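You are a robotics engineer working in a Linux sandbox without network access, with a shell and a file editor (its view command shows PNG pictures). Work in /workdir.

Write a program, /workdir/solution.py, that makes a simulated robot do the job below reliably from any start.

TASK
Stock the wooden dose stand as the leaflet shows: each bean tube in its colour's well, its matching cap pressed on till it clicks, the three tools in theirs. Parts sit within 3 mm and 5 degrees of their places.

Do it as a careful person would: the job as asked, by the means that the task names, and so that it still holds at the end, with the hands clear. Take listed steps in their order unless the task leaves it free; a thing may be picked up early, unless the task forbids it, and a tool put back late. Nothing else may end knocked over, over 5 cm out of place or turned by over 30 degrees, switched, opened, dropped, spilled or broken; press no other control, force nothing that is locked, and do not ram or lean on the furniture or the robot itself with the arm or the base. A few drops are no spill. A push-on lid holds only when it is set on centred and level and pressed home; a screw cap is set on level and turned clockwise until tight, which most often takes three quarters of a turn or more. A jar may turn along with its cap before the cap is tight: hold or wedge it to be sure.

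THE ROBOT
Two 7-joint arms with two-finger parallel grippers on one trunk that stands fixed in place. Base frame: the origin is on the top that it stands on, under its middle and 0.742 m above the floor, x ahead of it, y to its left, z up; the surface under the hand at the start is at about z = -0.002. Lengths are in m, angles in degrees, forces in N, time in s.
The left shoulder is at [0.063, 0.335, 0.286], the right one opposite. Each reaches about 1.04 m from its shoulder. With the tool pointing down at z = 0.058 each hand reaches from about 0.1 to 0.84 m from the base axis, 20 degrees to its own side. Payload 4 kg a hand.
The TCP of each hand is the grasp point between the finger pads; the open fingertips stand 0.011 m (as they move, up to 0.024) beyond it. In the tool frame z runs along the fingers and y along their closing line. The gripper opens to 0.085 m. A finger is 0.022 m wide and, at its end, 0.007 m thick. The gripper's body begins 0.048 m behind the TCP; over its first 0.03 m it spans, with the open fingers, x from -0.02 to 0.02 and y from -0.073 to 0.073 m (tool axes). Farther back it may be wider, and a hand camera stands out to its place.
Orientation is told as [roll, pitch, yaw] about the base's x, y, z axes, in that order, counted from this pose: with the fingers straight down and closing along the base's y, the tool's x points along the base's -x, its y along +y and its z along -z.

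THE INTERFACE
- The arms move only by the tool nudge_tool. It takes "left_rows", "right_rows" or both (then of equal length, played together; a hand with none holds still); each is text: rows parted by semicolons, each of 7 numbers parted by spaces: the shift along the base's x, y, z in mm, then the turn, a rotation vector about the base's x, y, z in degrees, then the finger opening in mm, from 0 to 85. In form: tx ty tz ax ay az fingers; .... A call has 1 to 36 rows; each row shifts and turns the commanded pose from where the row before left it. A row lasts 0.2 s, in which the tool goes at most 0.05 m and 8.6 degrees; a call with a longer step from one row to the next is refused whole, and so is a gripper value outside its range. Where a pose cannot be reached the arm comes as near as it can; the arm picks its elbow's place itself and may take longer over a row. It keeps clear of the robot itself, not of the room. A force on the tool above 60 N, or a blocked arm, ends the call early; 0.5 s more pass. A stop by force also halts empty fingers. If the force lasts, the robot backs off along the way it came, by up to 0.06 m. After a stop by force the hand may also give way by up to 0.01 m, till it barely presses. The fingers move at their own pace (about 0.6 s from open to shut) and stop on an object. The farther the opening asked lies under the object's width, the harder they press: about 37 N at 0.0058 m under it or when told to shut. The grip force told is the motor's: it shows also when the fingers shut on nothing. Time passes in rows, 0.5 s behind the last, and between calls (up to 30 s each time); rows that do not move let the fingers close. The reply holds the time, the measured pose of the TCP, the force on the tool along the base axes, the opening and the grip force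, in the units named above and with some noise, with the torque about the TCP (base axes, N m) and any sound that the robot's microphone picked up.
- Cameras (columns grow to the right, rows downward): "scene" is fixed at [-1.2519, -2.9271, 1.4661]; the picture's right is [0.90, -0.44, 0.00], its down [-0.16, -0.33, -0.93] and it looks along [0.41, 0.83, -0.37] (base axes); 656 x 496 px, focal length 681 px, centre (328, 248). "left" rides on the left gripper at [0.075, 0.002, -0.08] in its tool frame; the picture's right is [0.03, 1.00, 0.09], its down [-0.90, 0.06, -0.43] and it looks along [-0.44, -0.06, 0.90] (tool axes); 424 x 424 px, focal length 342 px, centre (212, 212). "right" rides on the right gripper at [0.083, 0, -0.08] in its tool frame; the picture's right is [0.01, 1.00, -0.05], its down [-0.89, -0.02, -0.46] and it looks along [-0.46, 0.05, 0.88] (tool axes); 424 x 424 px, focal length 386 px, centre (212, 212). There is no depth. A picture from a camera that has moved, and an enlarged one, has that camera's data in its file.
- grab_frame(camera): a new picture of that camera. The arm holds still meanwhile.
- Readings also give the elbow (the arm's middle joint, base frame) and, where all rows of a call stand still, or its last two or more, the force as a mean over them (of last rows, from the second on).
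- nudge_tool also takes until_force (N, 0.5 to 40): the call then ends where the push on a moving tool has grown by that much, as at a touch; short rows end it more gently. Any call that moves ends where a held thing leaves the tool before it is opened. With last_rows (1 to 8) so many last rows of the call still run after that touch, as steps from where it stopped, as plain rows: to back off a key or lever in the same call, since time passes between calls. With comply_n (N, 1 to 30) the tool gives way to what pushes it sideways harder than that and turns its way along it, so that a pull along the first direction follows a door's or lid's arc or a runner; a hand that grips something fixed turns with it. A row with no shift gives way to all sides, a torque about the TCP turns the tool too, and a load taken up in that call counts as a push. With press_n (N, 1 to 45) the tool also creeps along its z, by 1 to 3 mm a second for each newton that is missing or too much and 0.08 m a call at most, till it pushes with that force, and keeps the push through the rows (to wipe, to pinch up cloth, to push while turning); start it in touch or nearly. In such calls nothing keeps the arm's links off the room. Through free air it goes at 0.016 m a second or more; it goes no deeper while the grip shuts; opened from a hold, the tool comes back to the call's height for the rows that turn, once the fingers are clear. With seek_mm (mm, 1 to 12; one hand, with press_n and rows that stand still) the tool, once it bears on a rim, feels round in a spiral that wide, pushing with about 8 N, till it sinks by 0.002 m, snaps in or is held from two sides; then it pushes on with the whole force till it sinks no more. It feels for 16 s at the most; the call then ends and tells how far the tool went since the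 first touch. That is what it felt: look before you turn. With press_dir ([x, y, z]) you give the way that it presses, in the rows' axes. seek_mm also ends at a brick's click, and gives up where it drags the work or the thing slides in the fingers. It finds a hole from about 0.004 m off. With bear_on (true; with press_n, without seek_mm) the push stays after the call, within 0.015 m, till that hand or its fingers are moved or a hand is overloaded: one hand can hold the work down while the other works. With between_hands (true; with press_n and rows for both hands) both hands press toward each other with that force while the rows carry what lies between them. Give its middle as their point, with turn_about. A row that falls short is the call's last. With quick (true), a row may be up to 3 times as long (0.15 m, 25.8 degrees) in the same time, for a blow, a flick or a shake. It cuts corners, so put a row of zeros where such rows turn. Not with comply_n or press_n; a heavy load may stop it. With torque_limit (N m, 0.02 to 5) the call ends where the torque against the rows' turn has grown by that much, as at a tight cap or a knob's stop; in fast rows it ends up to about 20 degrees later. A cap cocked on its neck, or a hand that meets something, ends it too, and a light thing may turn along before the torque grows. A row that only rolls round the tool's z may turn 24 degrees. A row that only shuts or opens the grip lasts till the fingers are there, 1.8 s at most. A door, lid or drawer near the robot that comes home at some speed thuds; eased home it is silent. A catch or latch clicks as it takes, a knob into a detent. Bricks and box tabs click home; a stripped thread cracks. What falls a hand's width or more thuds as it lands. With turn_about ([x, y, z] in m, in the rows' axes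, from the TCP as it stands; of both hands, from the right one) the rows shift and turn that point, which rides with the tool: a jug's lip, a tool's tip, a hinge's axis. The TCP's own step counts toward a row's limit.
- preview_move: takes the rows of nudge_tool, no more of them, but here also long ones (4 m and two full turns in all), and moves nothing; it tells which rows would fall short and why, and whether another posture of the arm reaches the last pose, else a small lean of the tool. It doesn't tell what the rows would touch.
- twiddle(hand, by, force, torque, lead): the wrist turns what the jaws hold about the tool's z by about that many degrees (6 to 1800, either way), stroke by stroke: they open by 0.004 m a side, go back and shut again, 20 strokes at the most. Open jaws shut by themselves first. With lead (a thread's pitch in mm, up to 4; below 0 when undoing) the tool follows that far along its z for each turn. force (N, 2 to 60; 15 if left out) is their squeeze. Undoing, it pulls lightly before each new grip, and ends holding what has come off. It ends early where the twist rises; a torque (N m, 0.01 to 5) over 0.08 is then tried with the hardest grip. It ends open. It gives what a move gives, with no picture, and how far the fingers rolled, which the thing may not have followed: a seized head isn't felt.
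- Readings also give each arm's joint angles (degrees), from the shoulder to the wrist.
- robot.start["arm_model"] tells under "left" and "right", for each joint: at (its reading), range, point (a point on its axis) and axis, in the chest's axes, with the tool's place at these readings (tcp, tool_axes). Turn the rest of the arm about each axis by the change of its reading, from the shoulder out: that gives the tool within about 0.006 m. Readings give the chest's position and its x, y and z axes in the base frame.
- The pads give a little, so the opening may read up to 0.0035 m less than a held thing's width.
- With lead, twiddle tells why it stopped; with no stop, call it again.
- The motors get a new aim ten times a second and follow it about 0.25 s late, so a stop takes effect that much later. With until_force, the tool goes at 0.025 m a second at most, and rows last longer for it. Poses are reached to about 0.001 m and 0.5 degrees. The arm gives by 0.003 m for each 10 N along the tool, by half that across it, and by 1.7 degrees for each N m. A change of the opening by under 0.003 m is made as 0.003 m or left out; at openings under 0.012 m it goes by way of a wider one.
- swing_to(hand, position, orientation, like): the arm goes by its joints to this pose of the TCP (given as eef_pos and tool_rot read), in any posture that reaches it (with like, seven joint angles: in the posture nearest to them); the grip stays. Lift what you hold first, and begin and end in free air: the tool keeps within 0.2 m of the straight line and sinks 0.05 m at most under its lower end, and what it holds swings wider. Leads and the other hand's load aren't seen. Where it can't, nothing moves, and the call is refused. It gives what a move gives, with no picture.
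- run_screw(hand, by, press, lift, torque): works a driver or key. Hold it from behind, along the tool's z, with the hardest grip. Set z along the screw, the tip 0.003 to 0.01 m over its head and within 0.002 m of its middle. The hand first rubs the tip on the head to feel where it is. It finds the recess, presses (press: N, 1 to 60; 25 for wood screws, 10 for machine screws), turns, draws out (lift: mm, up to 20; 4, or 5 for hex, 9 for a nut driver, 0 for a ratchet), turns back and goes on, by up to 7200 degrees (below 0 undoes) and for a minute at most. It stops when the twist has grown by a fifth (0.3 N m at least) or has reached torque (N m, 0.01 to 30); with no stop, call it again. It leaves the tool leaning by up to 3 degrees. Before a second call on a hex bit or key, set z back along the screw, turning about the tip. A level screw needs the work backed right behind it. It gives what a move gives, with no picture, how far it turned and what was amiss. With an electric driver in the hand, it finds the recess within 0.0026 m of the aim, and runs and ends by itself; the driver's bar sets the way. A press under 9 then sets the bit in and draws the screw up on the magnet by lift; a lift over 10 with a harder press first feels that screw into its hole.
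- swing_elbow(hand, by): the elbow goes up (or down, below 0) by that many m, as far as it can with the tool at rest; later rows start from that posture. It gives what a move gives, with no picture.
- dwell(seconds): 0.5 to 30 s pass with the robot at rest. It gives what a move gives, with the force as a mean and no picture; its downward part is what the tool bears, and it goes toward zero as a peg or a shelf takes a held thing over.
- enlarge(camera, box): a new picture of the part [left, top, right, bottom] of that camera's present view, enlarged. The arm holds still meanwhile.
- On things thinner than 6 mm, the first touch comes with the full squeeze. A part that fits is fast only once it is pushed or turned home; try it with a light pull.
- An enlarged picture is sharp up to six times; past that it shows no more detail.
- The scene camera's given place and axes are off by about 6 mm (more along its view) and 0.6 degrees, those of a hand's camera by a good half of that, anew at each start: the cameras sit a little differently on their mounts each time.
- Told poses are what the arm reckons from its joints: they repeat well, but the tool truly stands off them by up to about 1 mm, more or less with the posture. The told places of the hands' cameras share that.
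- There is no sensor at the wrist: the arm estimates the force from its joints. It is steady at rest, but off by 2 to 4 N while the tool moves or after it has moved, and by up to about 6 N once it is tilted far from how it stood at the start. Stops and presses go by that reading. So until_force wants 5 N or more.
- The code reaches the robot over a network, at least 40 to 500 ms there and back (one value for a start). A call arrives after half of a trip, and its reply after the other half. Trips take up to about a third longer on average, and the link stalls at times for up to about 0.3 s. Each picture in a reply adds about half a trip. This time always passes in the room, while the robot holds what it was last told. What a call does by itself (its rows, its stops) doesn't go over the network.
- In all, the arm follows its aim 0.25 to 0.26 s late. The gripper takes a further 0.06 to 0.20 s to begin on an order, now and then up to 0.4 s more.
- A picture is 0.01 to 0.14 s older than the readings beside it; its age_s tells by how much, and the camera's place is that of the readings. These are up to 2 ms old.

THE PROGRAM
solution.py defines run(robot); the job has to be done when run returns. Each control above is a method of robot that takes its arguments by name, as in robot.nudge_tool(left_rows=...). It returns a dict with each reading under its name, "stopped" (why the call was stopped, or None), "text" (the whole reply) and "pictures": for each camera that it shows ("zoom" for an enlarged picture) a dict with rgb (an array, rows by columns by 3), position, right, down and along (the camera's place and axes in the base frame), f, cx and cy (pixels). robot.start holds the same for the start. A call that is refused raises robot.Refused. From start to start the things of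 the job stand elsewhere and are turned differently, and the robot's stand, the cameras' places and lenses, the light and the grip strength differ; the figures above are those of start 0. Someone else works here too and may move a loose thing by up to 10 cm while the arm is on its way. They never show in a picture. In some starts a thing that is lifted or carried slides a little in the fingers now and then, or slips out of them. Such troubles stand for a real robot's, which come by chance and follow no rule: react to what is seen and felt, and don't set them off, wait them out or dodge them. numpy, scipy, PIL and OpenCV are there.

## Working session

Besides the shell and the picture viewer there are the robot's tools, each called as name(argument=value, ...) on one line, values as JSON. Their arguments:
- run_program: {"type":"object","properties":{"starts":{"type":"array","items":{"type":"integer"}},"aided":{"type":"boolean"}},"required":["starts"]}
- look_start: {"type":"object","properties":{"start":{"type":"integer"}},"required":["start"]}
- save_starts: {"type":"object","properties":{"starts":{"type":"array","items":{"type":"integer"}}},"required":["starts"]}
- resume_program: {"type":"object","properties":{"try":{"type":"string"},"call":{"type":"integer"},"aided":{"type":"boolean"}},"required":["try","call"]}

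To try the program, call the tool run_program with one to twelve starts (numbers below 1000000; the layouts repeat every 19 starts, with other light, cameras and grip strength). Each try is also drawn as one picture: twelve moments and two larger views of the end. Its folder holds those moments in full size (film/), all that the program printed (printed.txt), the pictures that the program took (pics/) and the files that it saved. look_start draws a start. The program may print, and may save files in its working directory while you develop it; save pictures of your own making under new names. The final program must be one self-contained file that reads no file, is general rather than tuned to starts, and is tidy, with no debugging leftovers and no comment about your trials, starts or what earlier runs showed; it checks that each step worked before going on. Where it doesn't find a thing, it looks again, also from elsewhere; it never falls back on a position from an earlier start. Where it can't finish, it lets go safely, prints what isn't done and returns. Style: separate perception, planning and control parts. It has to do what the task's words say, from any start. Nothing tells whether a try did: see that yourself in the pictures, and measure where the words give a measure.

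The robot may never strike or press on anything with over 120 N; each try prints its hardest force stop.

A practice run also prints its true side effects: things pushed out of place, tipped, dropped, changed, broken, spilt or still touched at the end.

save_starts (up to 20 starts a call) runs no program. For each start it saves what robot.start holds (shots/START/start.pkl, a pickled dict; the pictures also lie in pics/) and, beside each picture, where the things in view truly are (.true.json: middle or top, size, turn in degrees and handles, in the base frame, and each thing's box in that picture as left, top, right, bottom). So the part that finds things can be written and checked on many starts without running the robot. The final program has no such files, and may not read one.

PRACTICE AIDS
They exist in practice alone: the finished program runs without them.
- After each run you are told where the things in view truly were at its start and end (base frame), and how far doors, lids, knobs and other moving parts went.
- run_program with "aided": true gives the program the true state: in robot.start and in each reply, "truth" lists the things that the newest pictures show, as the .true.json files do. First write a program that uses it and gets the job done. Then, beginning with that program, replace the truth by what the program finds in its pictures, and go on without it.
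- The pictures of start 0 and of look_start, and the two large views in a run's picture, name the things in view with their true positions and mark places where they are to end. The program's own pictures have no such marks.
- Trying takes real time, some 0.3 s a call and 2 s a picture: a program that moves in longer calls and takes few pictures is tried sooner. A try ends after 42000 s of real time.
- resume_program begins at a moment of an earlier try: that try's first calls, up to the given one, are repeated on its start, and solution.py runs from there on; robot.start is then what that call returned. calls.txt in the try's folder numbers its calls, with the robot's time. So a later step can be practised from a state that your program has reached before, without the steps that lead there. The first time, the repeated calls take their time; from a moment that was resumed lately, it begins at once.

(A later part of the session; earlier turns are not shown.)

```bash
cd /workdir && cat src/23_parts.py src/24_clutter.py src/25_scene.py
```

```text
EDGE_TRUST = {"beans": 0.3, "glass": 0.7}
VIEW_ANGLES = np.linspace(2, 178, 45) * DEG


def filled(shape, points, materials, skin=0.0):
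    """Whether each point, in the part's frame, lies inside one of these materials."""
    heights, radii = points[..., 2], norm(points[..., :2])

    def inside(chosen, inset):
        return np.any([within(heights, bottom + inset / 9, top - inset / 9) & (material in chosen)
                       & (radii < np.interp(heights, (bottom, top), ends) - inset)
                       for material, (bottom, top, *ends) in zip(shape.materials, shape.profile)], 0)

    return inside(materials, skin) & ~inside(["hollow"], -skin)


def spread_evenly(weights, count):
    """The indices of so many items, drawn at equal steps of their summed weight."""
    summed = np.cumsum(weights)
    return np.searchsorted(summed, (np.arange(count) + 0.5) / count * summed[-1])


def outline(shape, eye, count):
    """Points and tangents of the edges that an eye in the xz plane of the part's frame sees."""
    points, tangents, trust = [], [], []
    for material, (bottom, top, lower, upper) in zip(shape.materials, shape.profile):
        for height, radius in ((bottom, lower), (top, upper)):
            around = heading(np.arange(0, 2 * np.pi, MM / radius))
            points.extend(height * UP + radius * around)
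            tangents.extend(np.cross(UP, around))
        slope = (upper - lower) / (top - bottom)
        cosine = (lower + slope * (eye[2] - bottom)) / eye[0]
        for side in (-1, 1) if abs(cosine) < 1 and material != "hollow" else ():
            out = heading(side * np.arccos(cosine))
            line = np.linspace(bottom * UP + lower * out, top * UP + upper * out,
                               int((top - bottom) / MM))
            points.extend(line)
            tangents.extend([unit(UP + slope * out)] * len(line))
        trust += [EDGE_TRUST.get(material, 1.0)] * (len(points) - len(trust))
    points, tangents = np.array(points), np.array(tangents)
    toward = unit(eye - points)
    sight = points + np.r_[0.5:45:0.9, 45:100:8][:, None, None] * MM * toward
    seen = ~filled(shape, sight, shape.cues, MM / 4).any(axis=0)
    chosen = spread_evenly(seen * norm(np.cross(tangents, toward)) * trust, count)
    return points[chosen], tangents[chosen]


def patches(shape, eye, count):
    """For each telling material: points on it that the eye sees, and how much of it shows."""
    middle = shape.height / 2 * UP
    along, side = unit(middle - eye), np.array([0.0, 1.0, 0.0])
    plane = middle + lattice(np.arange(-60, 61, 2), np.arange(-26, 27, 2)) * MM @ [
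        np.cross(along, side), side]
    rays = plane + np.arange(-60, 61, 2)[:, None, None] * MM * unit(plane - eye)
    spots, shares = [], []
    for cue in shape.cues:
        opaque = shape.cues if cue == "beans" else shape.materials
        struck = rays[filled(shape, rays, opaque).argmax(axis=0), np.arange(len(plane))]
        inset = ndimage.distance_transform_edt(filled(shape, struck, [cue]).reshape(61, 27)).ravel()
        spots.append(struck[spread_evenly(np.minimum(inset, 2) ** 2, count)])
        shares.append(ramp(inset.sum(), 0, 80))
    return spots, shares


@lru_cache(maxsize=None)
def templates(shape, near):
    """The outline and the patches for each of the view angles."""
    eyes = shape.height / 2 * UP + (0.17 if near else 0.5) * turned(0, VIEW_ANGLES)[:, :, 2]
    rows = [(*outline(shape, eye, 48), *patches(shape, eye, 10)) for eye in eyes]
    return [np.array(column) for column in zip(*rows)]


def facing(part, eye):
    """The part's frame, turned about its axis so that x points toward the eye."""
    side = unit(np.cross(part.axis, eye - part.foot))
    return frame(np.stack([np.cross(side, part.axis), side, part.axis], axis=-1), part.foot)


def hue_and_saturation(rgb):
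    red, green, blue = np.moveaxis(rgb, -1, 0)
    return (np.arctan2(np.sqrt(3) * (green - blue), 2 * red - green - blue),
            (largest(rgb) + largest(-rgb)) / (largest(rgb) + 12))


class Palette:
    """The colours of the wells' rings in this light."""

    def __init__(self, views, stand):
        rings = np.nanmedian(overlay(views, stand.rings), axis=1)
        self.balance = rings[WHITE].mean() / rings[WHITE]
        self.hues, _ = hue_and_saturation(rings[:WHITE] * self.balance)
        # The table and the beans are brownish, so warm hues have to be stronger to count.
        self.palest = np.where(np.cos(self.hues - 25 * DEG) > 0.5, 0.27, 0.125)

    def confirms(self, stand, views, solids):
        """Whether the views show the edges and the colours of the rings where they should be."""
        edges, colours = [0.0] * 5, [1.0] * 3
        for view in views:
            edges.extend(view.edge_support(*stand_outline(stand, view, solids)))
            for well, ring in enumerate(stand.rings):
                seen = view.shows(ring) & in_sight(ring, view.eye, solids)
                colours.extend(self.likeness(view, view.project(ring), "plastic", well)[seen])
        return np.mean(edges) > 0.48 and np.mean(colours) > 0.5

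    def busy(self, view):
        """One where a picture shows anything but the bare table: edges, colour or darkness."""
        _, saturation = hue_and_saturation(view.smooth * self.balance)
        slope = np.hypot(*norm(np.array(view.gradients)))
        marked = ((slope > 0.06) | (saturation > 0.33) | (view.shade < 0.4)).astype(np.float32)
        return cv2.erode(cv2.dilate(marked, np.ones((15, 15))), np.ones((13, 13)))

    def likeness(self, view, pixels, material, well):
        """From 0 to 1: how much each pixel looks like this material of the part for a well."""
        hue, saturation = hue_and_saturation(sample(view.smooth, pixels) * self.balance)
        shade, plain = sample(view.shade, pixels), ramp(saturation, 0.45, 0.28)
        if material == "metal":
            return plain
        if material == "black":
            return plain * ramp(shade, 0.75, 0.45)
        if material == "beans":
            return ramp(saturation, 0.6, 0.4) * ramp(shade, 0.8, 0.55)
        if material == "wood":
            return (ramp(np.abs(hue - 33 * DEG), 30 * DEG, 15 * DEG) * ramp(saturation, 0.1, 0.22)
                    * ramp(saturation, 0.65, 0.5) * ramp(shade, 0.18, 0.3))
        if well == WHITE:
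            return plain * (ramp(shade, 0.28, 0.48) if material == "label" else ramp(shade, 0.42, 0.62))
        off = np.abs(wrap(hue[..., None] - self.hues))
        lead = np.delete(off, well, axis=-1).min(axis=-1) - off[..., well]
        return (ramp(lead, -6 * DEG, 6 * DEG) * ramp(off[..., well], 35 * DEG, 20 * DEG)
                * ramp(saturation / self.palest[well], 1, 1.75))


def evidence(view, guesses, palette, solids):
    """For a stack of guesses: the support of the edges and of each cue, and the weight of each."""
    toward = view.eye - guesses.middle
    near = np.median(norm(toward)) < 0.28
    index = np.abs(angle_between(guesses.axis, toward)[:, None] - VIEW_ANGLES).argmin(axis=1)
    edges, tangents, spots, shares = (column[index] for column in templates(guesses.shape, near))
    poses = facing(guesses, view.eye)
    points = [transform(poses, local * guesses.scale) for local in (edges, *spots.swapaxes(0, 1))]
    values = [view.edge_support(points[0], tangents @ poses[:, :3, :3].swapaxes(1, 2), 1 + near)]
    values += [palette.likeness(view, view.project(spot), cue, guesses.well)
               for spot, cue in zip(points[1:], guesses.shape.cues)]
    if guesses.shape is CAP and guesses.well != WHITE:
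        around = view.project(1.5 * points[0][:, ::4] - 0.5 * guesses.middle[:, None])
        spill = palette.likeness(view, around, "plastic", guesses.well).mean(axis=1, keepdims=True)
        values[1] *= ramp(spill, 0.9, 0.55)
    steps = 24 if len(index) == 1 else 1
    weights = [view.shows(group) & in_sight(group, view.eye, solids, steps) for group in points]
    shares = np.column_stack([np.ones(len(index)), shares]).T
    return (shares * [(value * weight).mean(axis=1) for value, weight in zip(values, weights)],
            shares * [weight.mean(axis=1) for weight in weights])


def score_guesses(views, guesses, palette, solids, screens=()):
    """How well the views bear out each of a stack of guesses; about 1 for a clear part. It may
    be sunk into the solids and hidden behind the screens."""
    levels = np.array([[CUE_LEVELS[cue]] for cue in guesses.shape.cues])
    support, weight = totals = np.zeros((2, 1 + len(levels), len(guesses.foot)))
    for view in views:
        hopeful = support[0] > 0.3 * (weight[0] - 1.4)
        shown = np.flatnonzero(hopeful & view.shows(guesses.middle))
        for first in range(0, len(shown), 2000):
            batch = shown[first:first + 2000]
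            batch = batch[in_sight(guesses[batch].middle, view.eye, screens, 8)]
            if len(batch):
                totals[:, :, batch] += evidence(view, guesses[batch], palette, solids)
    edges = support[0] / (np.maximum(weight[0], 0.55 * min(len(views), 3)) + 0.1)
    cues = (support[1:] / levels + 0.04) / (weight[1:] + 0.05)
    agreement = np.interp(cues, (0.25, 0.9, 2), (0, 0.97, 1.15)).prod(axis=0)
    return edges * agreement / guesses.shape.clear_score


def hinted(views, part, palette, points):
    """The points near which most views show the part's first cue, the likeliest first."""
    total, count = np.zeros((2, len(points)))
    for view in views:
        pixels = np.moveaxis(np.mgrid[:view.rgb.shape[0]:2, :view.rgb.shape[1]:2][::-1], 0, -1)
        cue = palette.likeness(view, pixels, part.shape.cues[0], part.well)
        size = 1 + 2 * int(part.radius / 2 * view.focal / max(view.eye[2] - 0.04, 0.1))
        hint = blur(ndimage.maximum_filter(cue, size), size / 4) * palette.busy(view)[::2, ::2]
        shown = np.flatnonzero(total > 0.5 * count - 1.3)
        shown = shown[view.shows(points[shown])]
        total[shown] += sample(hint, view.project(points[shown]) / 2)
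        count[shown] += 1
    share = total / (count + 0.2)
    return points[np.argsort(-share)[:np.sum(share > 0.4)]]


def right_way_round(cap, views):
    """The cap, turned over if close views show its hollow in the face that was taken for its top."""
    around, votes = circle(cap.axis, 36), 0.0
    for view in (view for view in views if view.pixel_size(cap.middle) < 0.6 * MM):
        side = dot(unit(view.eye - cap.middle), cap.axis)
        bore = (cap.top if side > 0 else cap.foot) + CAP_BORE * cap.scale * around
        support = view.edge_support(bore, np.cross(cap.axis, around)).mean()
        votes += side * (abs(side) > 0.4) * (support - 0.5)
    return replace(cap, foot=cap.top, axis=-cap.axis) if votes > 0 else cap


def lying_slope(shape):
    """How far the axis rises from foot to top when a part lies on its side."""
    return max(np.arctan2(shape.profile[:, 3] - shape.profile[0, 2], shape.profile[:, 1]).max(), 0)


def part_edges(part, view, window, solids):
    """Measures a part's outline in one view."""
    pose = facing(part, view.eye)
    points, tangents = outline(part.shape, (view.eye - part.foot) @ pose[:3, :3] / part.scale, 240)
    points, tangents = transform(pose, points * part.scale), tangents @ pose[:3, :3].T
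    across, offsets, weights = view.edge_offsets(points, tangents, window)
    return points, across, offsets, weights * in_sight(points, view.eye, solids)


def fit_part(part, views, spread, solids):
    """Shifts and turns a part, about as far as the spread along and about the base's axes allows,
    till its outline lies on the edges in the views."""
    taken = np.zeros(6)
    for window in np.geomspace(4 * MM, MM, 5):
        pivot, rows = part.grip, []
        for view in views:
            points, across, offsets, weights = part_edges(part, view, window, solids)
            rows.append(np.column_stack([across, np.cross(points - pivot, across), offsets, weights]))
        rows = np.vstack(rows)
        step = robust_step(rows[:, :6], rows[:, 6], rows[:, 7], window / 3, spread, taken)
        taken += step
        turn = Rotation.from_rotvec(step[3:]).as_matrix()
        part = part.moved(frame(turn, pivot - turn @ pivot + step[:3]))
    return part


def follow_load(part, view, stand, yaw, felt):
    """A held part after it may have slid between the pads, judged by the edges that run round it
    and are not those of the stand behind it. Its height may have been felt."""
    pose, axes = facing(part, view.eye), turned(yaw)
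    points, tangents = outline(part.shape, (view.eye - part.foot) @ pose[:3, :3] / part.scale, 200)
    rims = tangents[:, 2] == 0
    weights = 1.0 + (points[rims, 2] == 0)
    points = (transform(pose, points[rims] * part.scale) - part.grip) @ axes
    tangents = tangents[rims] @ pose[:3, :3].T
    if part.shape.is_slender:
        weights *= (tangents @ axes[:, 1]) ** 2
    free = np.ones_like(view.open)
    for well in view.project(well_outline(stand)[0]).reshape(len(WELLS), -1, 2):
        cv2.polylines(free, [np.round(well).astype(np.int32)], True, 0.3, 7)
    span = np.arange(-7.5, 7.6, 0.75) * MM
    shifts = lattice(span, [0.0], [0.0] if felt else span)
    best = (-np.inf, part)
    for angle in np.arange(-9, 9.1, 0.75) * DEG:
        turn = turned(0, angle)
        places = part.grip + (points @ turn.T + shifts[:, None]) @ axes.T
        support = view.edge_support(places, tangents) * sample(free, view.project(places))
        slip = np.hypot(norm(shifts) / 0.025, angle / (30 * DEG))
        scores = support @ weights / weights.sum() - slip ** 2 - np.minimum(slip, 0.08)
        if scores.max() > best[0]:
            turn = axes @ turn @ axes.T
            motion = frame(turn, part.grip - turn @ part.grip + axes @ shifts[scores.argmax()])
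            best = (scores.max(), part.moved(motion))
    return best[1]


def find_clutter(views, palette, known, corner):
    """The other things on the table: the space above it through which no view sees it bare."""
    step = 0.01
    cells = level_grid(((0.0, 0.8), (-0.7, 0.6)), step, corner[2, 3] + 0.015)[:, :, None]
    cells = cells + np.arange(0, 0.28, step)[:, None] * UP
    taken = (transform(np.linalg.inv(corner), cells)[..., :2] < -0.04).all(axis=-1)
    votes = np.zeros(taken.shape)
    for view in views:
        pixels, shown = view.project(cells[taken]), view.shows(cells[taken])
        explained = cv2.dilate(view.silhouette(known), np.ones((11, 11)))
        votes[taken] += shown & (sample(explained, pixels) < 0.5)
        taken[taken] = ~shown | (sample(palette.busy(view), pixels) > 0.5)
    taken = ndimage.binary_opening(taken & (votes >= 2), np.ones((3, 3, 1)))
    return Cloud(cells[np.logical_and.accumulate(taken, axis=2)], step / 2)


RESTING = np.array([4 * MM, 4 * MM, 0.3 * MM, 0.2 * DEG, 0.2 * DEG, 6 * DEG])
LEANING = np.array([4 * MM, 4 * MM, 4 * MM, 6 * DEG, 6 * DEG, 6 * DEG])
NUDGED, MOVED = 0.014, 0.11
FAINT, LIKELY, CLEAR = 0.45, 0.55, 0.72


class Scene:
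    """What is known of the room, of the table and of the things on it."""

    def __init__(self, views, stand, posts):
        self.stand = stand
        self.posts = posts
        self.palette = Palette(views, stand)
        edges = EdgeMap(views, stand.table_height)
        self.corner = find_corner(edges)
        leaflet = find_leaflet(views, edges, stand)
        self.leaflets = [leaflet, *find_next_leaflet(views, leaflet)]
        self.holder = []
        self.clutter = []
        self.parts = {}
        self.held = None
        self.last_places = {}
        self.refuted = {step: [] for step in STEPS}

    @property
    def floor(self):
        return self.stand.table_height

    @property
    def supports(self):
        return [self.stand.block, *self.holder]

    @property
    def screens(self):
        return [*self.leaflets, *self.posts]

    @property
    def walls(self):
        return [Block(self.corner, (-2, 0.008, -1), (1, 1, 2)),
                Block(self.corner, (0.008, -2, -1), (1, 1, 2))]

    def rods(self, *but):
        return [part.rod for step, part in self.parts.items() if step not in but]

    def solids(self, *but):
        return [*self.supports, *self.screens, *self.rods(*but)]

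    def obstacles(self, *but):
        return [*self.solids(*but), *self.walls, *self.clutter]

    def is_seated(self, step):
        part, seat = self.parts[step], self.stand.seat(*step)
        return norm(part.middle - seat.middle) < 3 * MM and angle_between(part.axis, UP) < 5 * DEG

    def forget(self, step):
        """Gives up a part's place; a match at the same place will count for less."""
        if step in self.parts:
            self.last_places[step] = self.parts[step].middle
            self.refuted[step].append(self.parts.pop(step))

    def survey(self, views):
        """Takes stock of the whole table."""
        self.holder = find_holder(views, self.stand)
        self.update(views, LIKELY)
        self.clutter = [find_clutter(views, self.palette, self.solids(), self.corner)]

    def update(self, views, least_score):
        """Checks the stand and the loose parts in the views, and looks for the missing parts."""
        self.locate_stand(views)
        for step, part in list(self.parts.items()):
            if not self.is_seated(step) and sum(view.shows(part.middle) for view in views) >= 3:
                self.follow(step, views)
        for step in sorted(STEPS, key=lambda step: (step[0] is FUNNEL, step[1] >= WHITE)):
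            if views and step not in self.parts and step != self.held:
                score, part = self.find(step, views)
                if score >= least_score:
                    self.parts[step] = part
                    self.clutter = [cloud.without(part.rod) for cloud in self.clutter]

    def examine(self, step, views):
        """Finds out anew how a part lies that is near its last place, or forgets it."""
        if len(views) >= 2:
            part = self.parts.pop(step)
            score, match = self.find(step, views, part.middle)
            self.parts[step] = match if score >= FAINT else part
            if score < FAINT:
                self.forget(step)

    def bases(self, part):
        """The points that a part may rest on, and those that it may stand on besides."""
        table = level_grid(WORK_AREA, 3 * MM, self.floor).reshape(-1, 3)
        level = [table[clearance(table[:, None], 0, self.supports) > 2 * MM]]
        sunk = [[self.stand.seat(part.shape, well).foot for well in range(len(WELLS))]]
        for block in self.supports:
            level.append(table[block.distance(table) < MM] * (1, 1, 0) + block.pose[2, 3] * UP)
        if self.holder and part.shape is not CAP:
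            sunk.append(level[-1] - HOLDER_DEPTH * part.scale * UP)
        return np.vstack(level), np.vstack(sunk)

    def attitudes(self, part):
        """Upright, upside down, lying and leaning: the places that a part's first cue may have,
        its axes, its freedom in a fit, and the doubt in such a match."""
        shape, (level, sunk), slope = part.shape, self.bases(part), lying_slope(part.shape)
        lying = shape.profile[0, 2] * np.cos(slope) + shape.cue_height * np.sin(slope)
        sideways = turned(np.arange(0, 360, 9) * DEG, np.pi / 2 - slope)[:, :, 2]
        for bases, height, axes, doubt in ((np.vstack([level, sunk]), shape.cue_height, [UP], 0.0),
                                           (level, shape.height - shape.cue_height, [-UP], 0.08),
                                           (level, lying, sideways, 0.08)):
            yield bases + height * part.scale * UP, np.array(axes), RESTING, doubt
        space = lattice(*(np.arange(*span, 6 * MM) for span in (*WORK_AREA, (0.012, 0.13))))
        spiral = turned(np.arange(400) * 137.5 * DEG, np.arccos(np.linspace(1, -1, 400)))
        yield space + self.floor * UP, spiral[:, :, 2], LEANING, 0.2

    def find(self, step, views, near=None):
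        """The score and the pose of the best match for a part in the views."""
        part = self.stand.seat(*step)
        solids = [*self.solids((TUBE, part.well)), *self.walls]
        best = (0.0, part)
        for places, axes, freedom, doubt in self.attitudes(part):
            places = places if near is None else places[norm(places - near) < 0.06]
            places = hinted(views, part, self.palette, places)
            places = places[clearance(places[:, None], 0, solids) > 0.3 * part.radius]
            places = places[:100000 // len(axes)]
            feet = places[:, None] - part.shape.cue_height * part.scale * axes
            guesses = replace(part, foot=feet.reshape(-1, 3), axis=np.tile(axes, (len(places), 1)))
            if doubt:
                spine = np.linspace(guesses.foot, guesses.top, 3, axis=1)
                guesses = guesses[(spine[..., 2].min(axis=1) > self.floor - MM)
                                  & (clearance(spine, 0, solids) > -4 * MM)]
            costs = sum(0.15 * (guesses.distance_to(other) < 0.012) for other in self.refuted[step])
            score, match = self.best_match(guesses, views, freedom, 3, costs + doubt)
            if score > best[0]:
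                best = (score, match)
            if best[0] >= CLEAR + 2 * doubt:
                break
        return best

    def best_match(self, guesses, views, freedom, tries, costs):
        """Fits the best few distinct guesses; the score, less its cost, and the pose of the best."""
        costs = np.broadcast_to(costs, len(guesses.foot))
        scores = score_guesses(views, guesses, self.palette, self.supports, self.screens) - costs
        solids, best = self.solids(guesses.step), (0.0, None)
        for _ in range(tries):
            if scores.max(initial=0) <= 0.6 * best[0]:
                break
            guess, cost = guesses[scores.argmax()], costs[scores.argmax()]
            scores[guesses.distance_to(guess) < 5 * MM] = 0
            showing = [view for view in views if view.shows(guess.middle)]
            part = fit_part(guess, showing, freedom, solids)
            score = score_guesses(views, part[None], self.palette, solids)[0] - cost
            if score > best[0]:
                best = (score, part)
        return best

    def follow(self, step, views):
        """Measures a part anew about where it was, or forgets it if it is not there."""
        part = self.parts[step]
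        shifts = level_grid(((-9 * MM, 9 * MM),) * 2, 1.5 * MM, 0.0).reshape(-1, 3)
        guesses = replace(part, foot=part.foot + shifts, axis=np.tile(part.axis, (len(shifts), 1)))
        score, part = self.best_match(guesses, views, RESTING, 1, (norm(shifts) / 0.02) ** 2)
        if score < FAINT:
            self.forget(step)
            return False
        self.parts[step] = right_way_round(part, views) if part.shape is CAP else part
        return True

    def locate_stand(self, views):
        """Looks for the stand near its last place and then farther off; False if it is not seen."""
        views = [view for view in views if view.shows(self.stand.wells).sum() >= 5][-4:]
        return len(views) >= 2 and any(self.follow_stand(views, span) for span in (NUDGED, MOVED))

    def follow_stand(self, views, span, solids=()):
        """Measures the stand anew, with the parts in it; False if it is not within the span."""
        seated = [step for step in self.parts if self.is_seated(step)]

        def hiding(stand):
            return [*solids, *self.rods(*seated), *(stand.seat(*step).rod for step in seated)]

        stand = match_stand(self.stand, views, hiding(self.stand), span)
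        stand = fit_stand(stand, views, hiding(stand))
        if not self.palette.confirms(stand, views, hiding(stand)):
            return False
        for step in seated:
            self.parts[step] = self.parts[step].moved(stand.pose @ np.linalg.inv(self.stand.pose))
        self.stand = stand
        return True
```

```bash
cd /workdir && cat src/30_planning.py src/31_transfer.py
```

```text
# ==================================================================================================
# Planning
# ==================================================================================================

FULL_OPENING = 0.085
LINK_RADIUS = 0.047
ROW_SHIFT = 0.042
ROW_TURN = 8 * DEG

MAST = (
    Rod(np.zeros(3), 0.085 * UP, 0.052),
    Block(frame(), (-0.12, -0.026, 0.08), (0.072, 0.036, 0.105)),
    Rod(np.array([-0.005, 0.0, 0.1]), np.array([-0.2, 0.01, 0.78]), 0.025),
)


@dataclass
class Hull:
    """Balls in the tool frame that stand for the hand and for what it holds."""
    centres: np.ndarray
    radii: np.ndarray

    def __add__(self, other):
        return Hull(np.vstack([self.centres, other.centres]), np.hstack([self.radii, other.radii]))

    @staticmethod
    def around(points, radius):
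        return Hull(points, np.full(len(points), radius))


@lru_cache(maxsize=None)
def hand_hull(opening):
    tool = frame()
    palm = Block(tool, (-0.02, -0.04, -0.1), (0.02, 0.04, -0.048))
    connector = Block(tool, (-0.055, -0.02, -0.125), (-0.03, 0.02, -0.082))
    camera = Block(tool, (0.063, -0.024, -0.12), (0.106, 0.024, -0.076))
    wrist_camera = Block(tool, (0.04, -0.046, -0.175), (0.08, 0.046, -0.13))
    hull = Hull.around(np.outer([-0.125, -0.15, -0.18, -0.21, -0.24], UP), 0.048)
    hull += Hull.around(np.outer([-0.275, -0.31], UP), 0.062)
    for block in (palm, connector, camera, wrist_camera):
        hull += Hull.around(block.points(0.025), 5 * MM)
    for block, step in zip(finger_blocks(opening), itertools.cycle((8, 12, 19, 14, 14))):
        hull += Hull.around(block.points(step * MM), step * MM / 10)
    return hull


def part_hull(part):
    heights = np.linspace(0, part.shape.height, 2 + int(part.shape.height / 0.012))
    rim = part.scale * circle(part.axis)
    return Hull.around(np.vstack([part.at(height) + part.shape.radius_at(height) * rim
                                  for height in heights]), MM)


def clearance(points, radii, obstacles):
    """The least gap between any ball and any obstacle, for each stack of balls."""
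    return np.min([(obstacle.distance(points) - radii).min(axis=-1) for obstacle in obstacles], 0)


class Reach:
    """What one arm can do with its elbow up."""

    def __init__(self, model, chest):
        joints = np.array(model["point"]) + chest
        self.foot = joints[0] * (1, 1, 0)
        self.shoulder = self.foot + joints[1, 2] * UP
        self.upper_arm = norm(joints[3] - joints[1])
        self.forearm = norm(joints[5] - joints[3])
        self.hand = norm(np.array(model["tcp"]) + chest - joints[5])
        self.limits = (np.array(model["range"])[:, 1] - (5, 5, 5, 2, 40, 5, 12)) * DEG
        outward = np.array([UP, joints[5] - joints[3], model["tool_axes"][2]])
        self.senses = np.ones(7)
        self.senses[[0, 4, 6]] = np.sign(dot(np.array(model["axis"])[[0, 4, 6]], outward))
        self.column = (Rod(self.foot, self.shoulder, 0.05),
                       Rod(self.shoulder - 0.07 * UP, self.shoulder + 0.05 * UP, 0.07),
                       Block(frame(position=self.foot), (-0.05, -0.05, 0), (0.05, 0.05, 0.002)))

    def station(self, direction, radius, height, roll, tilt):
        """The coordinates of a station that is given for the left arm, with angles in degrees."""
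        side = np.sign(self.foot[1])
        return np.array([side * direction * DEG, radius, height,
                         np.pi + side * (roll - 180) * DEG, tilt * DEG])

    def wrist(self, poses):
        return poses[..., :3, 3] - self.hand * poses[..., :3, 2]

    def elbow(self, poses):
        line = self.wrist(poses) - self.shoulder
        span = norm(line)
        along = (span ** 2 + self.upper_arm ** 2 - self.forearm ** 2) / (2 * span)
        rise = np.sqrt(np.maximum(self.upper_arm ** 2 - along ** 2, 0))
        line = unit(line)
        return (self.shoulder + along[..., None] * line
                + rise[..., None] * unit(UP - line[..., 2:] * line))

    def joint_angles(self, poses):
        wrist, elbow, fingers = self.wrist(poses), self.elbow(poses), poses[..., :3, 2]
        upper_arm, forearm = elbow - self.shoulder, unit(wrist - elbow)
        direction = bearing(wrist - self.foot)
        elbow_axis, wrist_axis = heading(direction + np.pi / 2), np.cross(forearm, fingers)
        return self.senses * np.stack([
            direction, angle_about(elbow_axis, UP, upper_arm), np.zeros_like(direction),
            angle_between(upper_arm, forearm), angle_about(forearm, elbow_axis, wrist_axis),
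            angle_between(forearm, fingers), angle_about(fingers, -wrist_axis, poses[..., :3, 1])], -1)

    def slack(self, poses):
        """The angle left before a joint comes near its end or the arm near a singular pose."""
        angles = np.abs(self.joint_angles(poses))
        return np.min([(self.limits - angles).min(axis=-1),
                       angles[..., 3] - 25 * DEG, angles[..., 5] - 14 * DEG,
                       angle_between(self.wrist(poses) - self.shoulder, UP) - 20 * DEG], axis=0)

    def clearance(self, poses, hull, obstacles):
        """The least gap of the hand, its load and the arm to the obstacles. The elbow strays from
        its planned place, so gaps count for less toward it."""
        wrist, elbow = self.wrist(poses)[..., None, :], self.elbow(poses)[..., None, :]
        shares = np.linspace(0.2, 1, 5)
        links = np.stack([end + shares[:, None] * (elbow - end) for end in (wrist, self.shoulder)], -2)
        foreign = [obstacle for obstacle in obstacles if obstacle not in self.column]
        arm = (clearance(links, LINK_RADIUS, foreign) / (2.5 * shares)).min(axis=-1)
        return np.minimum(arm, clearance(transform(poses, hull.centres), hull.radii, obstacles))

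    def body(self, pose):
        """The arm as an obstacle to the other one."""
        wrist, elbow, fingers = self.wrist(pose), self.elbow(pose), pose[:3, 2]
        return [*self.column, Rod(self.shoulder, elbow, 0.08), Rod(elbow, wrist, 0.08),
                Rod(wrist - 0.06 * fingers, pose[:3, 3] + 0.03 * fingers, 0.08),
                Block(pose, (0, -0.06, -0.19), (0.12, 0.06, -0.06))]

    def coordinates(self, pose, roll=np.pi):
        """Bearing and radius of the wrist, height of the TCP, roll (nearest to this) and tilt."""
        offset = self.wrist(pose) - self.foot
        yaw, tilt = yaw_and_tilt(pose)
        roll = roll + wrap(yaw - bearing(offset) - roll)
        return np.stack([bearing(offset), norm(offset[..., :2]), pose[..., 2, 3], roll, tilt], -1)

    def pose(self, coordinates):
        direction, radius, height, roll, tilt = np.moveaxis(coordinates, -1, 0)
        pose = tool_pose(self.foot + radius[..., None] * heading(direction), direction + roll, tilt)
        pose[..., :2, 3] += self.hand * pose[..., :2, 2]
        pose[..., 2, 3] = height
        return pose

    def sweep(self, corners, pace=1.0):
        """Poses a row apart along a polygon in the arm's coordinates, eased in and out."""
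        poses = []
        for start, end in zip(corners, corners[1:]):
            fine = self.pose(np.linspace(start, end, 9))
            rows = 8 * max(max(norm(b[:3, 3] - a[:3, 3]) / ROW_SHIFT,
                               norm(rotation_between(a, b)) / ROW_TURN)
                           for a, b in zip(fine, fine[1:]))
            if rows > 0.01 or not poses:
                poses.extend(self.pose(start + eased(rows / pace)[:, None] * (end - start)))
        return np.array(poses)


def eased(rows):
    """Shares of a way that is so many full rows long, with a half step at either end."""
    steps = np.r_[0.5, np.ones(max(int(np.ceil(rows)) - 1, 0)), 0.5]
    return np.cumsum(steps) / steps.sum()


YAWS = np.arange(0, 360, 6) * DEG
TILTS = np.array([0, -12, 12, -24, 24, -36, 36, -45, 45, -55, 55]) * DEG
STEEPEST_TILT = 56 * DEG
MARGINS = (9 * MM, 4 * MM)
RELEASE_MARGIN = 4 * MM
AMPLE_GAP = 10 * MM
ROLL_STROKE = 18 * MM


@dataclass
class Contact:
    """A pose of the tool at a part, reached and left straight from above."""
    pose: np.ndarray
    opening: float
    rise: float
    merit: float
    stroke: np.ndarray = None

    @property
    def above(self):
        return shifted(self.pose, self.rise * UP)


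def best_first(contacts):
    return sorted(contacts, key=lambda contact: -contact.merit)


def heights(hull, poses=np.eye(4)):
    return transform(poses, hull.centres)[..., 2]


def pinch_poses(part, height, yaws, tilt):
    """Tool poses that pinch a part at this height, with the fingertips off what it rests on."""
    rotations = tool_pose(part.foot, yaws, tilt)[..., :3, :3]
    tips = part.at(height) + part.shape.grip_depth * rotations[..., 2]
    ground = heights(part_hull(part)).min()
    tips[..., 2] = np.maximum(tips[..., 2], ground + 2 * MM + 0.011 * abs(np.sin(tilt)))
    return frame(rotations, tips - finger_reach(2 * part.radius) * rotations[..., 2])


def clearing_rise(part, pose):
    """How far the hand rises from this pose to be well clear of the part."""
    return heights(part_hull(part)).max() - heights(hand_hull(0.0), pose).min() + 0.025


def carried_along(pose, before, after):
    """A pose at a part, after the part has shifted and turned on the table."""
    turn = turned(0.0 if before.on_end else bearing(after.axis) - bearing(before.axis))
    return frame(turn, after.grip - turn @ before.grip) @ pose


def pinched(part, tool):
    """The part in the tool frame, once the pads have centred and squared it."""
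    load = part.moved(np.linalg.inv(tool))
    return replace(load, foot=load.foot * (1, 0, 1), axis=unit(load.axis * (1, 0, 1)))


def righting(load):
    """The tool's tilt that rights a load as far as it can, and the quarter turns that are left."""
    tilt = np.arctan2(load.axis[0], -load.axis[2])
    turns = np.ceil(max(abs(tilt) - STEEPEST_TILT, 0) / (np.pi / 2))
    return tilt - np.sign(tilt) * turns * np.pi / 2, turns


def setting_poses(load, foot, yaws):
    """The tool poses that right a load and bring its foot to this point."""
    rotations = tool_pose(foot, yaws, righting(load)[0])[..., :3, :3]
    return frame(rotations, foot - rotations @ load.foot)


class Planner:
    """Plans the moves of one arm among the obstacles."""

    def __init__(self, reach, obstacles, floor):
        self.reach = reach
        self.obstacles = obstacles
        self.floor = floor

    def route(self, start, goal, hull):
        """The corners of a clear way between two sets of arm coordinates, or None."""
        reach = self.reach
        obstacles = [*self.obstacles, Block(frame(), (-2, -2, -1), (2, 2, self.floor))]
        ends = reach.pose(np.array([start, goal]))
        end_gaps = reach.clearance(ends, hull, obstacles)
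        least_slack = min(0.0, reach.slack(ends).min() - 2 * DEG)

        def are_free(poses):
            away = norm(poses[:, None, :2, 3] - ends[:, :2, 3])
            wanted = np.minimum((end_gaps - MM + 0.12 * away).min(axis=1), 12 * MM)
            return np.all(reach.clearance(poses, hull, obstacles) >= wanted)

        def is_free(*corners):
            poses = reach.sweep(corners, 0.5)
            return reach.slack(poses).min() >= least_slack and are_free(poses[::5]) and are_free(poses)

        for height in min(max(start[2], goal[2]), 0.22) + np.arange(0, 0.16, 0.025):
            raised = [np.r_[end[:2], max(end[2], height), end[3:]] for end in (start, goal)]
            if is_free(start, *raised, goal):
                return [start, *raised, goal]
        return detour(start, goal, is_free)

    def rate(self, poses, opening, rise):
        """Those of the poses that the arm can come down to, the roomiest first."""
        ways = shifted(poses[:, None], np.linspace(0, rise, 4)[:, None] * UP)
        slack = self.reach.slack(ways).min(axis=1)
        hull = hand_hull(round(opening, 3))
        usable = (slack > 0) & (heights(hull, poses).min(axis=1) > self.floor + MM)
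        if not usable.any():
            return []
        gaps = self.reach.clearance(ways[usable], hull, self.obstacles).min(axis=1)
        roll = self.reach.coordinates(poses[usable])[:, 3]
        merits = (np.minimum(gaps / AMPLE_GAP, 1) + 0.1 * np.minimum(gaps / 0.03, 1)
                  + 0.2 * np.minimum(slack[usable] / (8 * DEG), 1) - 0.02 * np.abs(roll - np.pi))
        return best_first(Contact(pose, opening, rise, merit)
                          for pose, merit, gap in zip(poses[usable], merits, gaps) if gap > 0)

    def picks(self, part, seat, choice=0.1):
        """Ways to take a part: first those that are roomy and lead to its seat most directly,
        then some that are worse by up to the choice."""
        shape = part.shape
        sides = [YAWS] if part.on_end else bearing(part.axis) + np.array([[0.0], [np.pi]])
        places = [(shape.grip_height, 0.0)]
        if not part.on_end and shape.is_slender:
            places.append((shape.height / 2, 0.5))
        picks = []
        for (height, cost), tilt, yaws, margin in itertools.product(places, TILTS, sides, MARGINS):
            poses = pinch_poses(part, height, yaws, tilt)
            load = pinched(part, poses[0])
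            next_tilt, turns = righting(load)
            cost += 0.6 * max(abs(tilt), abs(next_tilt)) + 0.4 * (margin < MARGINS[0]) + 1.6 * turns
            if picks and picks[0].merit > 1.1 + choice - cost:
                continue
            rated = self.rate(poses, 2 * (part.radius + margin), clearing_rise(part, poses[0]))
            if rated and not turns and not self.settings(load, seat):
                cost += 0.5
            picks = best_first([*picks, *(replace(pick, merit=pick.merit - cost)
                                          for pick in rated[::3])])
        return picks

    def settings(self, load, seat):
        """Ways to put a load into its seat, the best first."""
        if righting(load)[1]:
            return []
        return self.rate(setting_poses(load, seat.foot, YAWS), 2 * (load.radius + RELEASE_MARGIN),
                         load.shape.seat_depth + 0.012)

    def layovers(self, load, seat, planners, random):
        """Ways to put a load down on a free spot, where one of the planners can take it anew."""
        spots = random.uniform((0.12, -0.42, self.floor), (0.6, 0.42, self.floor), (1500, 3))
        trial = setting_poses(load, np.zeros(3), 0.0)
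        sink = min(heights(part_hull(load), trial).min(), heights(hand_hull(0.0), trial).min() - 2 * MM)
        poses = setting_poses(load, spots - sink * UP, random.choice(YAWS, len(spots)))
        room = clearance(transform(poses, part_hull(load).centres[::5]), 0, self.obstacles)
        ways = self.rate(poses[room > 0.025], 2 * (load.radius + RELEASE_MARGIN), 0.03)
        layovers = []
        for way in sorted(ways, key=lambda way: -random.normal(way.merit, 0.15)):
            onward = [pick.merit for planner in planners
                      for pick in planner.picks(load.moved(way.pose), seat)]
            layovers = best_first([*layovers, replace(way, merit=way.merit + max(onward, default=-4))])
            if layovers[0].merit > 2.4 - 0.02 * len(layovers):
                break
        return layovers

    def drags(self, part, seat):
        """Ways to press on a wedged part and draw it toward where it can be taken."""
        hull = part_hull(part)
        gap = min(clearance(hull.centres, 0, self.obstacles), MM)
        ways = heading(bearing(part.axis) + np.array([90, 270, 0, 180, 45, 135, 225, 315]) * DEG)
        ways = ways if part.on_end else ways[:4]
        for length in np.arange(0.015, 0.2, 0.015):
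            ways = [way for way in ways
                    if clearance(hull.centres + length * way, 0, self.obstacles) > gap - 2 * MM]
            for way in ways:
                if self.picks(replace(part, foot=part.foot + length * way), seat):
                    rolls = not part.on_end and abs(dot(way, part.axis)) < 0.5
                    stroke = way * (ROLL_STROKE if rolls else min(length, 0.04))
                    return [replace(press, stroke=stroke) for press in self.presses(part, way)]
        return []

    def presses(self, part, way):
        """Ways to set the shut fingertips on top of a part, the best first."""
        section = part.scale * part.shape.radius_at(part.shape.height / 2)
        point = part.middle + UP * (norm(part.top - part.middle) if part.on_end
                                    else section / norm(part.axis[:2]))
        presses = []
        for tilt in TILTS[:7]:
            poses = tool_pose(point - 4 * MM * way * bool(tilt), bearing(way) + YAWS[::5], tilt)
            poses = poses @ frame(position=(0.011 * np.sign(tilt), 0, -finger_reach(0)))
            presses += [replace(press, merit=press.merit - 2 * abs(tilt)
                                + abs(dot(press.pose[:3, 0], way)))
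                        for press in self.rate(poses, 0.0, 0.02)]
        return best_first(presses)

    def lookouts(self, point, mount, distance):
        """Poses from which the camera sees a point from different sides, in the order of their roll."""
        yaws, tilts = lattice(YAWS[::3], TILTS[:5]).T
        poses = tool_pose(point, yaws, tilts) @ frame(position=-mount[:3, 3] - distance * mount[:3, 2])
        gaps = self.reach.clearance(poses, hand_hull(FULL_OPENING), self.obstacles)
        sights = (poses @ mount)[:, :3, 2]
        usable = (gaps > 0.015) & (self.reach.slack(poses) > 3 * DEG) & (sights[:, 2] < -0.75)
        poses, sights = poses[usable], sights[usable]
        chosen, apart = [], 1 - sights[:, 2]
        while len(chosen) < 4 and apart.max(initial=0) > 10 * DEG:
            chosen.append(poses[apart.argmax()])
            apart = np.minimum(apart, angle_between(sights, sights[apart.argmax()]))
        return sorted(chosen, key=lambda pose: self.reach.coordinates(pose)[3])


def detour(start, goal, is_free):
    """Grows random ways from both ends till two of them meet; the corners that are needed."""
    random = np.random.default_rng(0)
    outward, inward = [[start]], [[goal]]
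    for attempt in range(300):
        ways, others = (outward, inward) if attempt % 2 else (inward, outward)
        way = ways[random.integers(len(ways))]
        step = random.normal((0, 0, 0.05, 0, 0), (20 * DEG, 0.08, 0.05, 30 * DEG, 10 * DEG))
        corner = way[-1] + random.uniform(0.2, 1) * (step + 0.3 * (others[0][0] - way[-1]))
        if not is_free(way[-1], corner):
            continue
        ways.append([*way, corner])
        for other in others[:1] + others[1:][-3:]:
            if is_free(corner, other[-1]):
                corners = ways[-1] + other[::-1] if ways is outward else other + ways[-1][::-1]
                for index in range(len(corners) - 2, 0, -1):
                    if is_free(corners[index - 1], corners[index + 1]):
                        del corners[index]
                return corners
    return None
```

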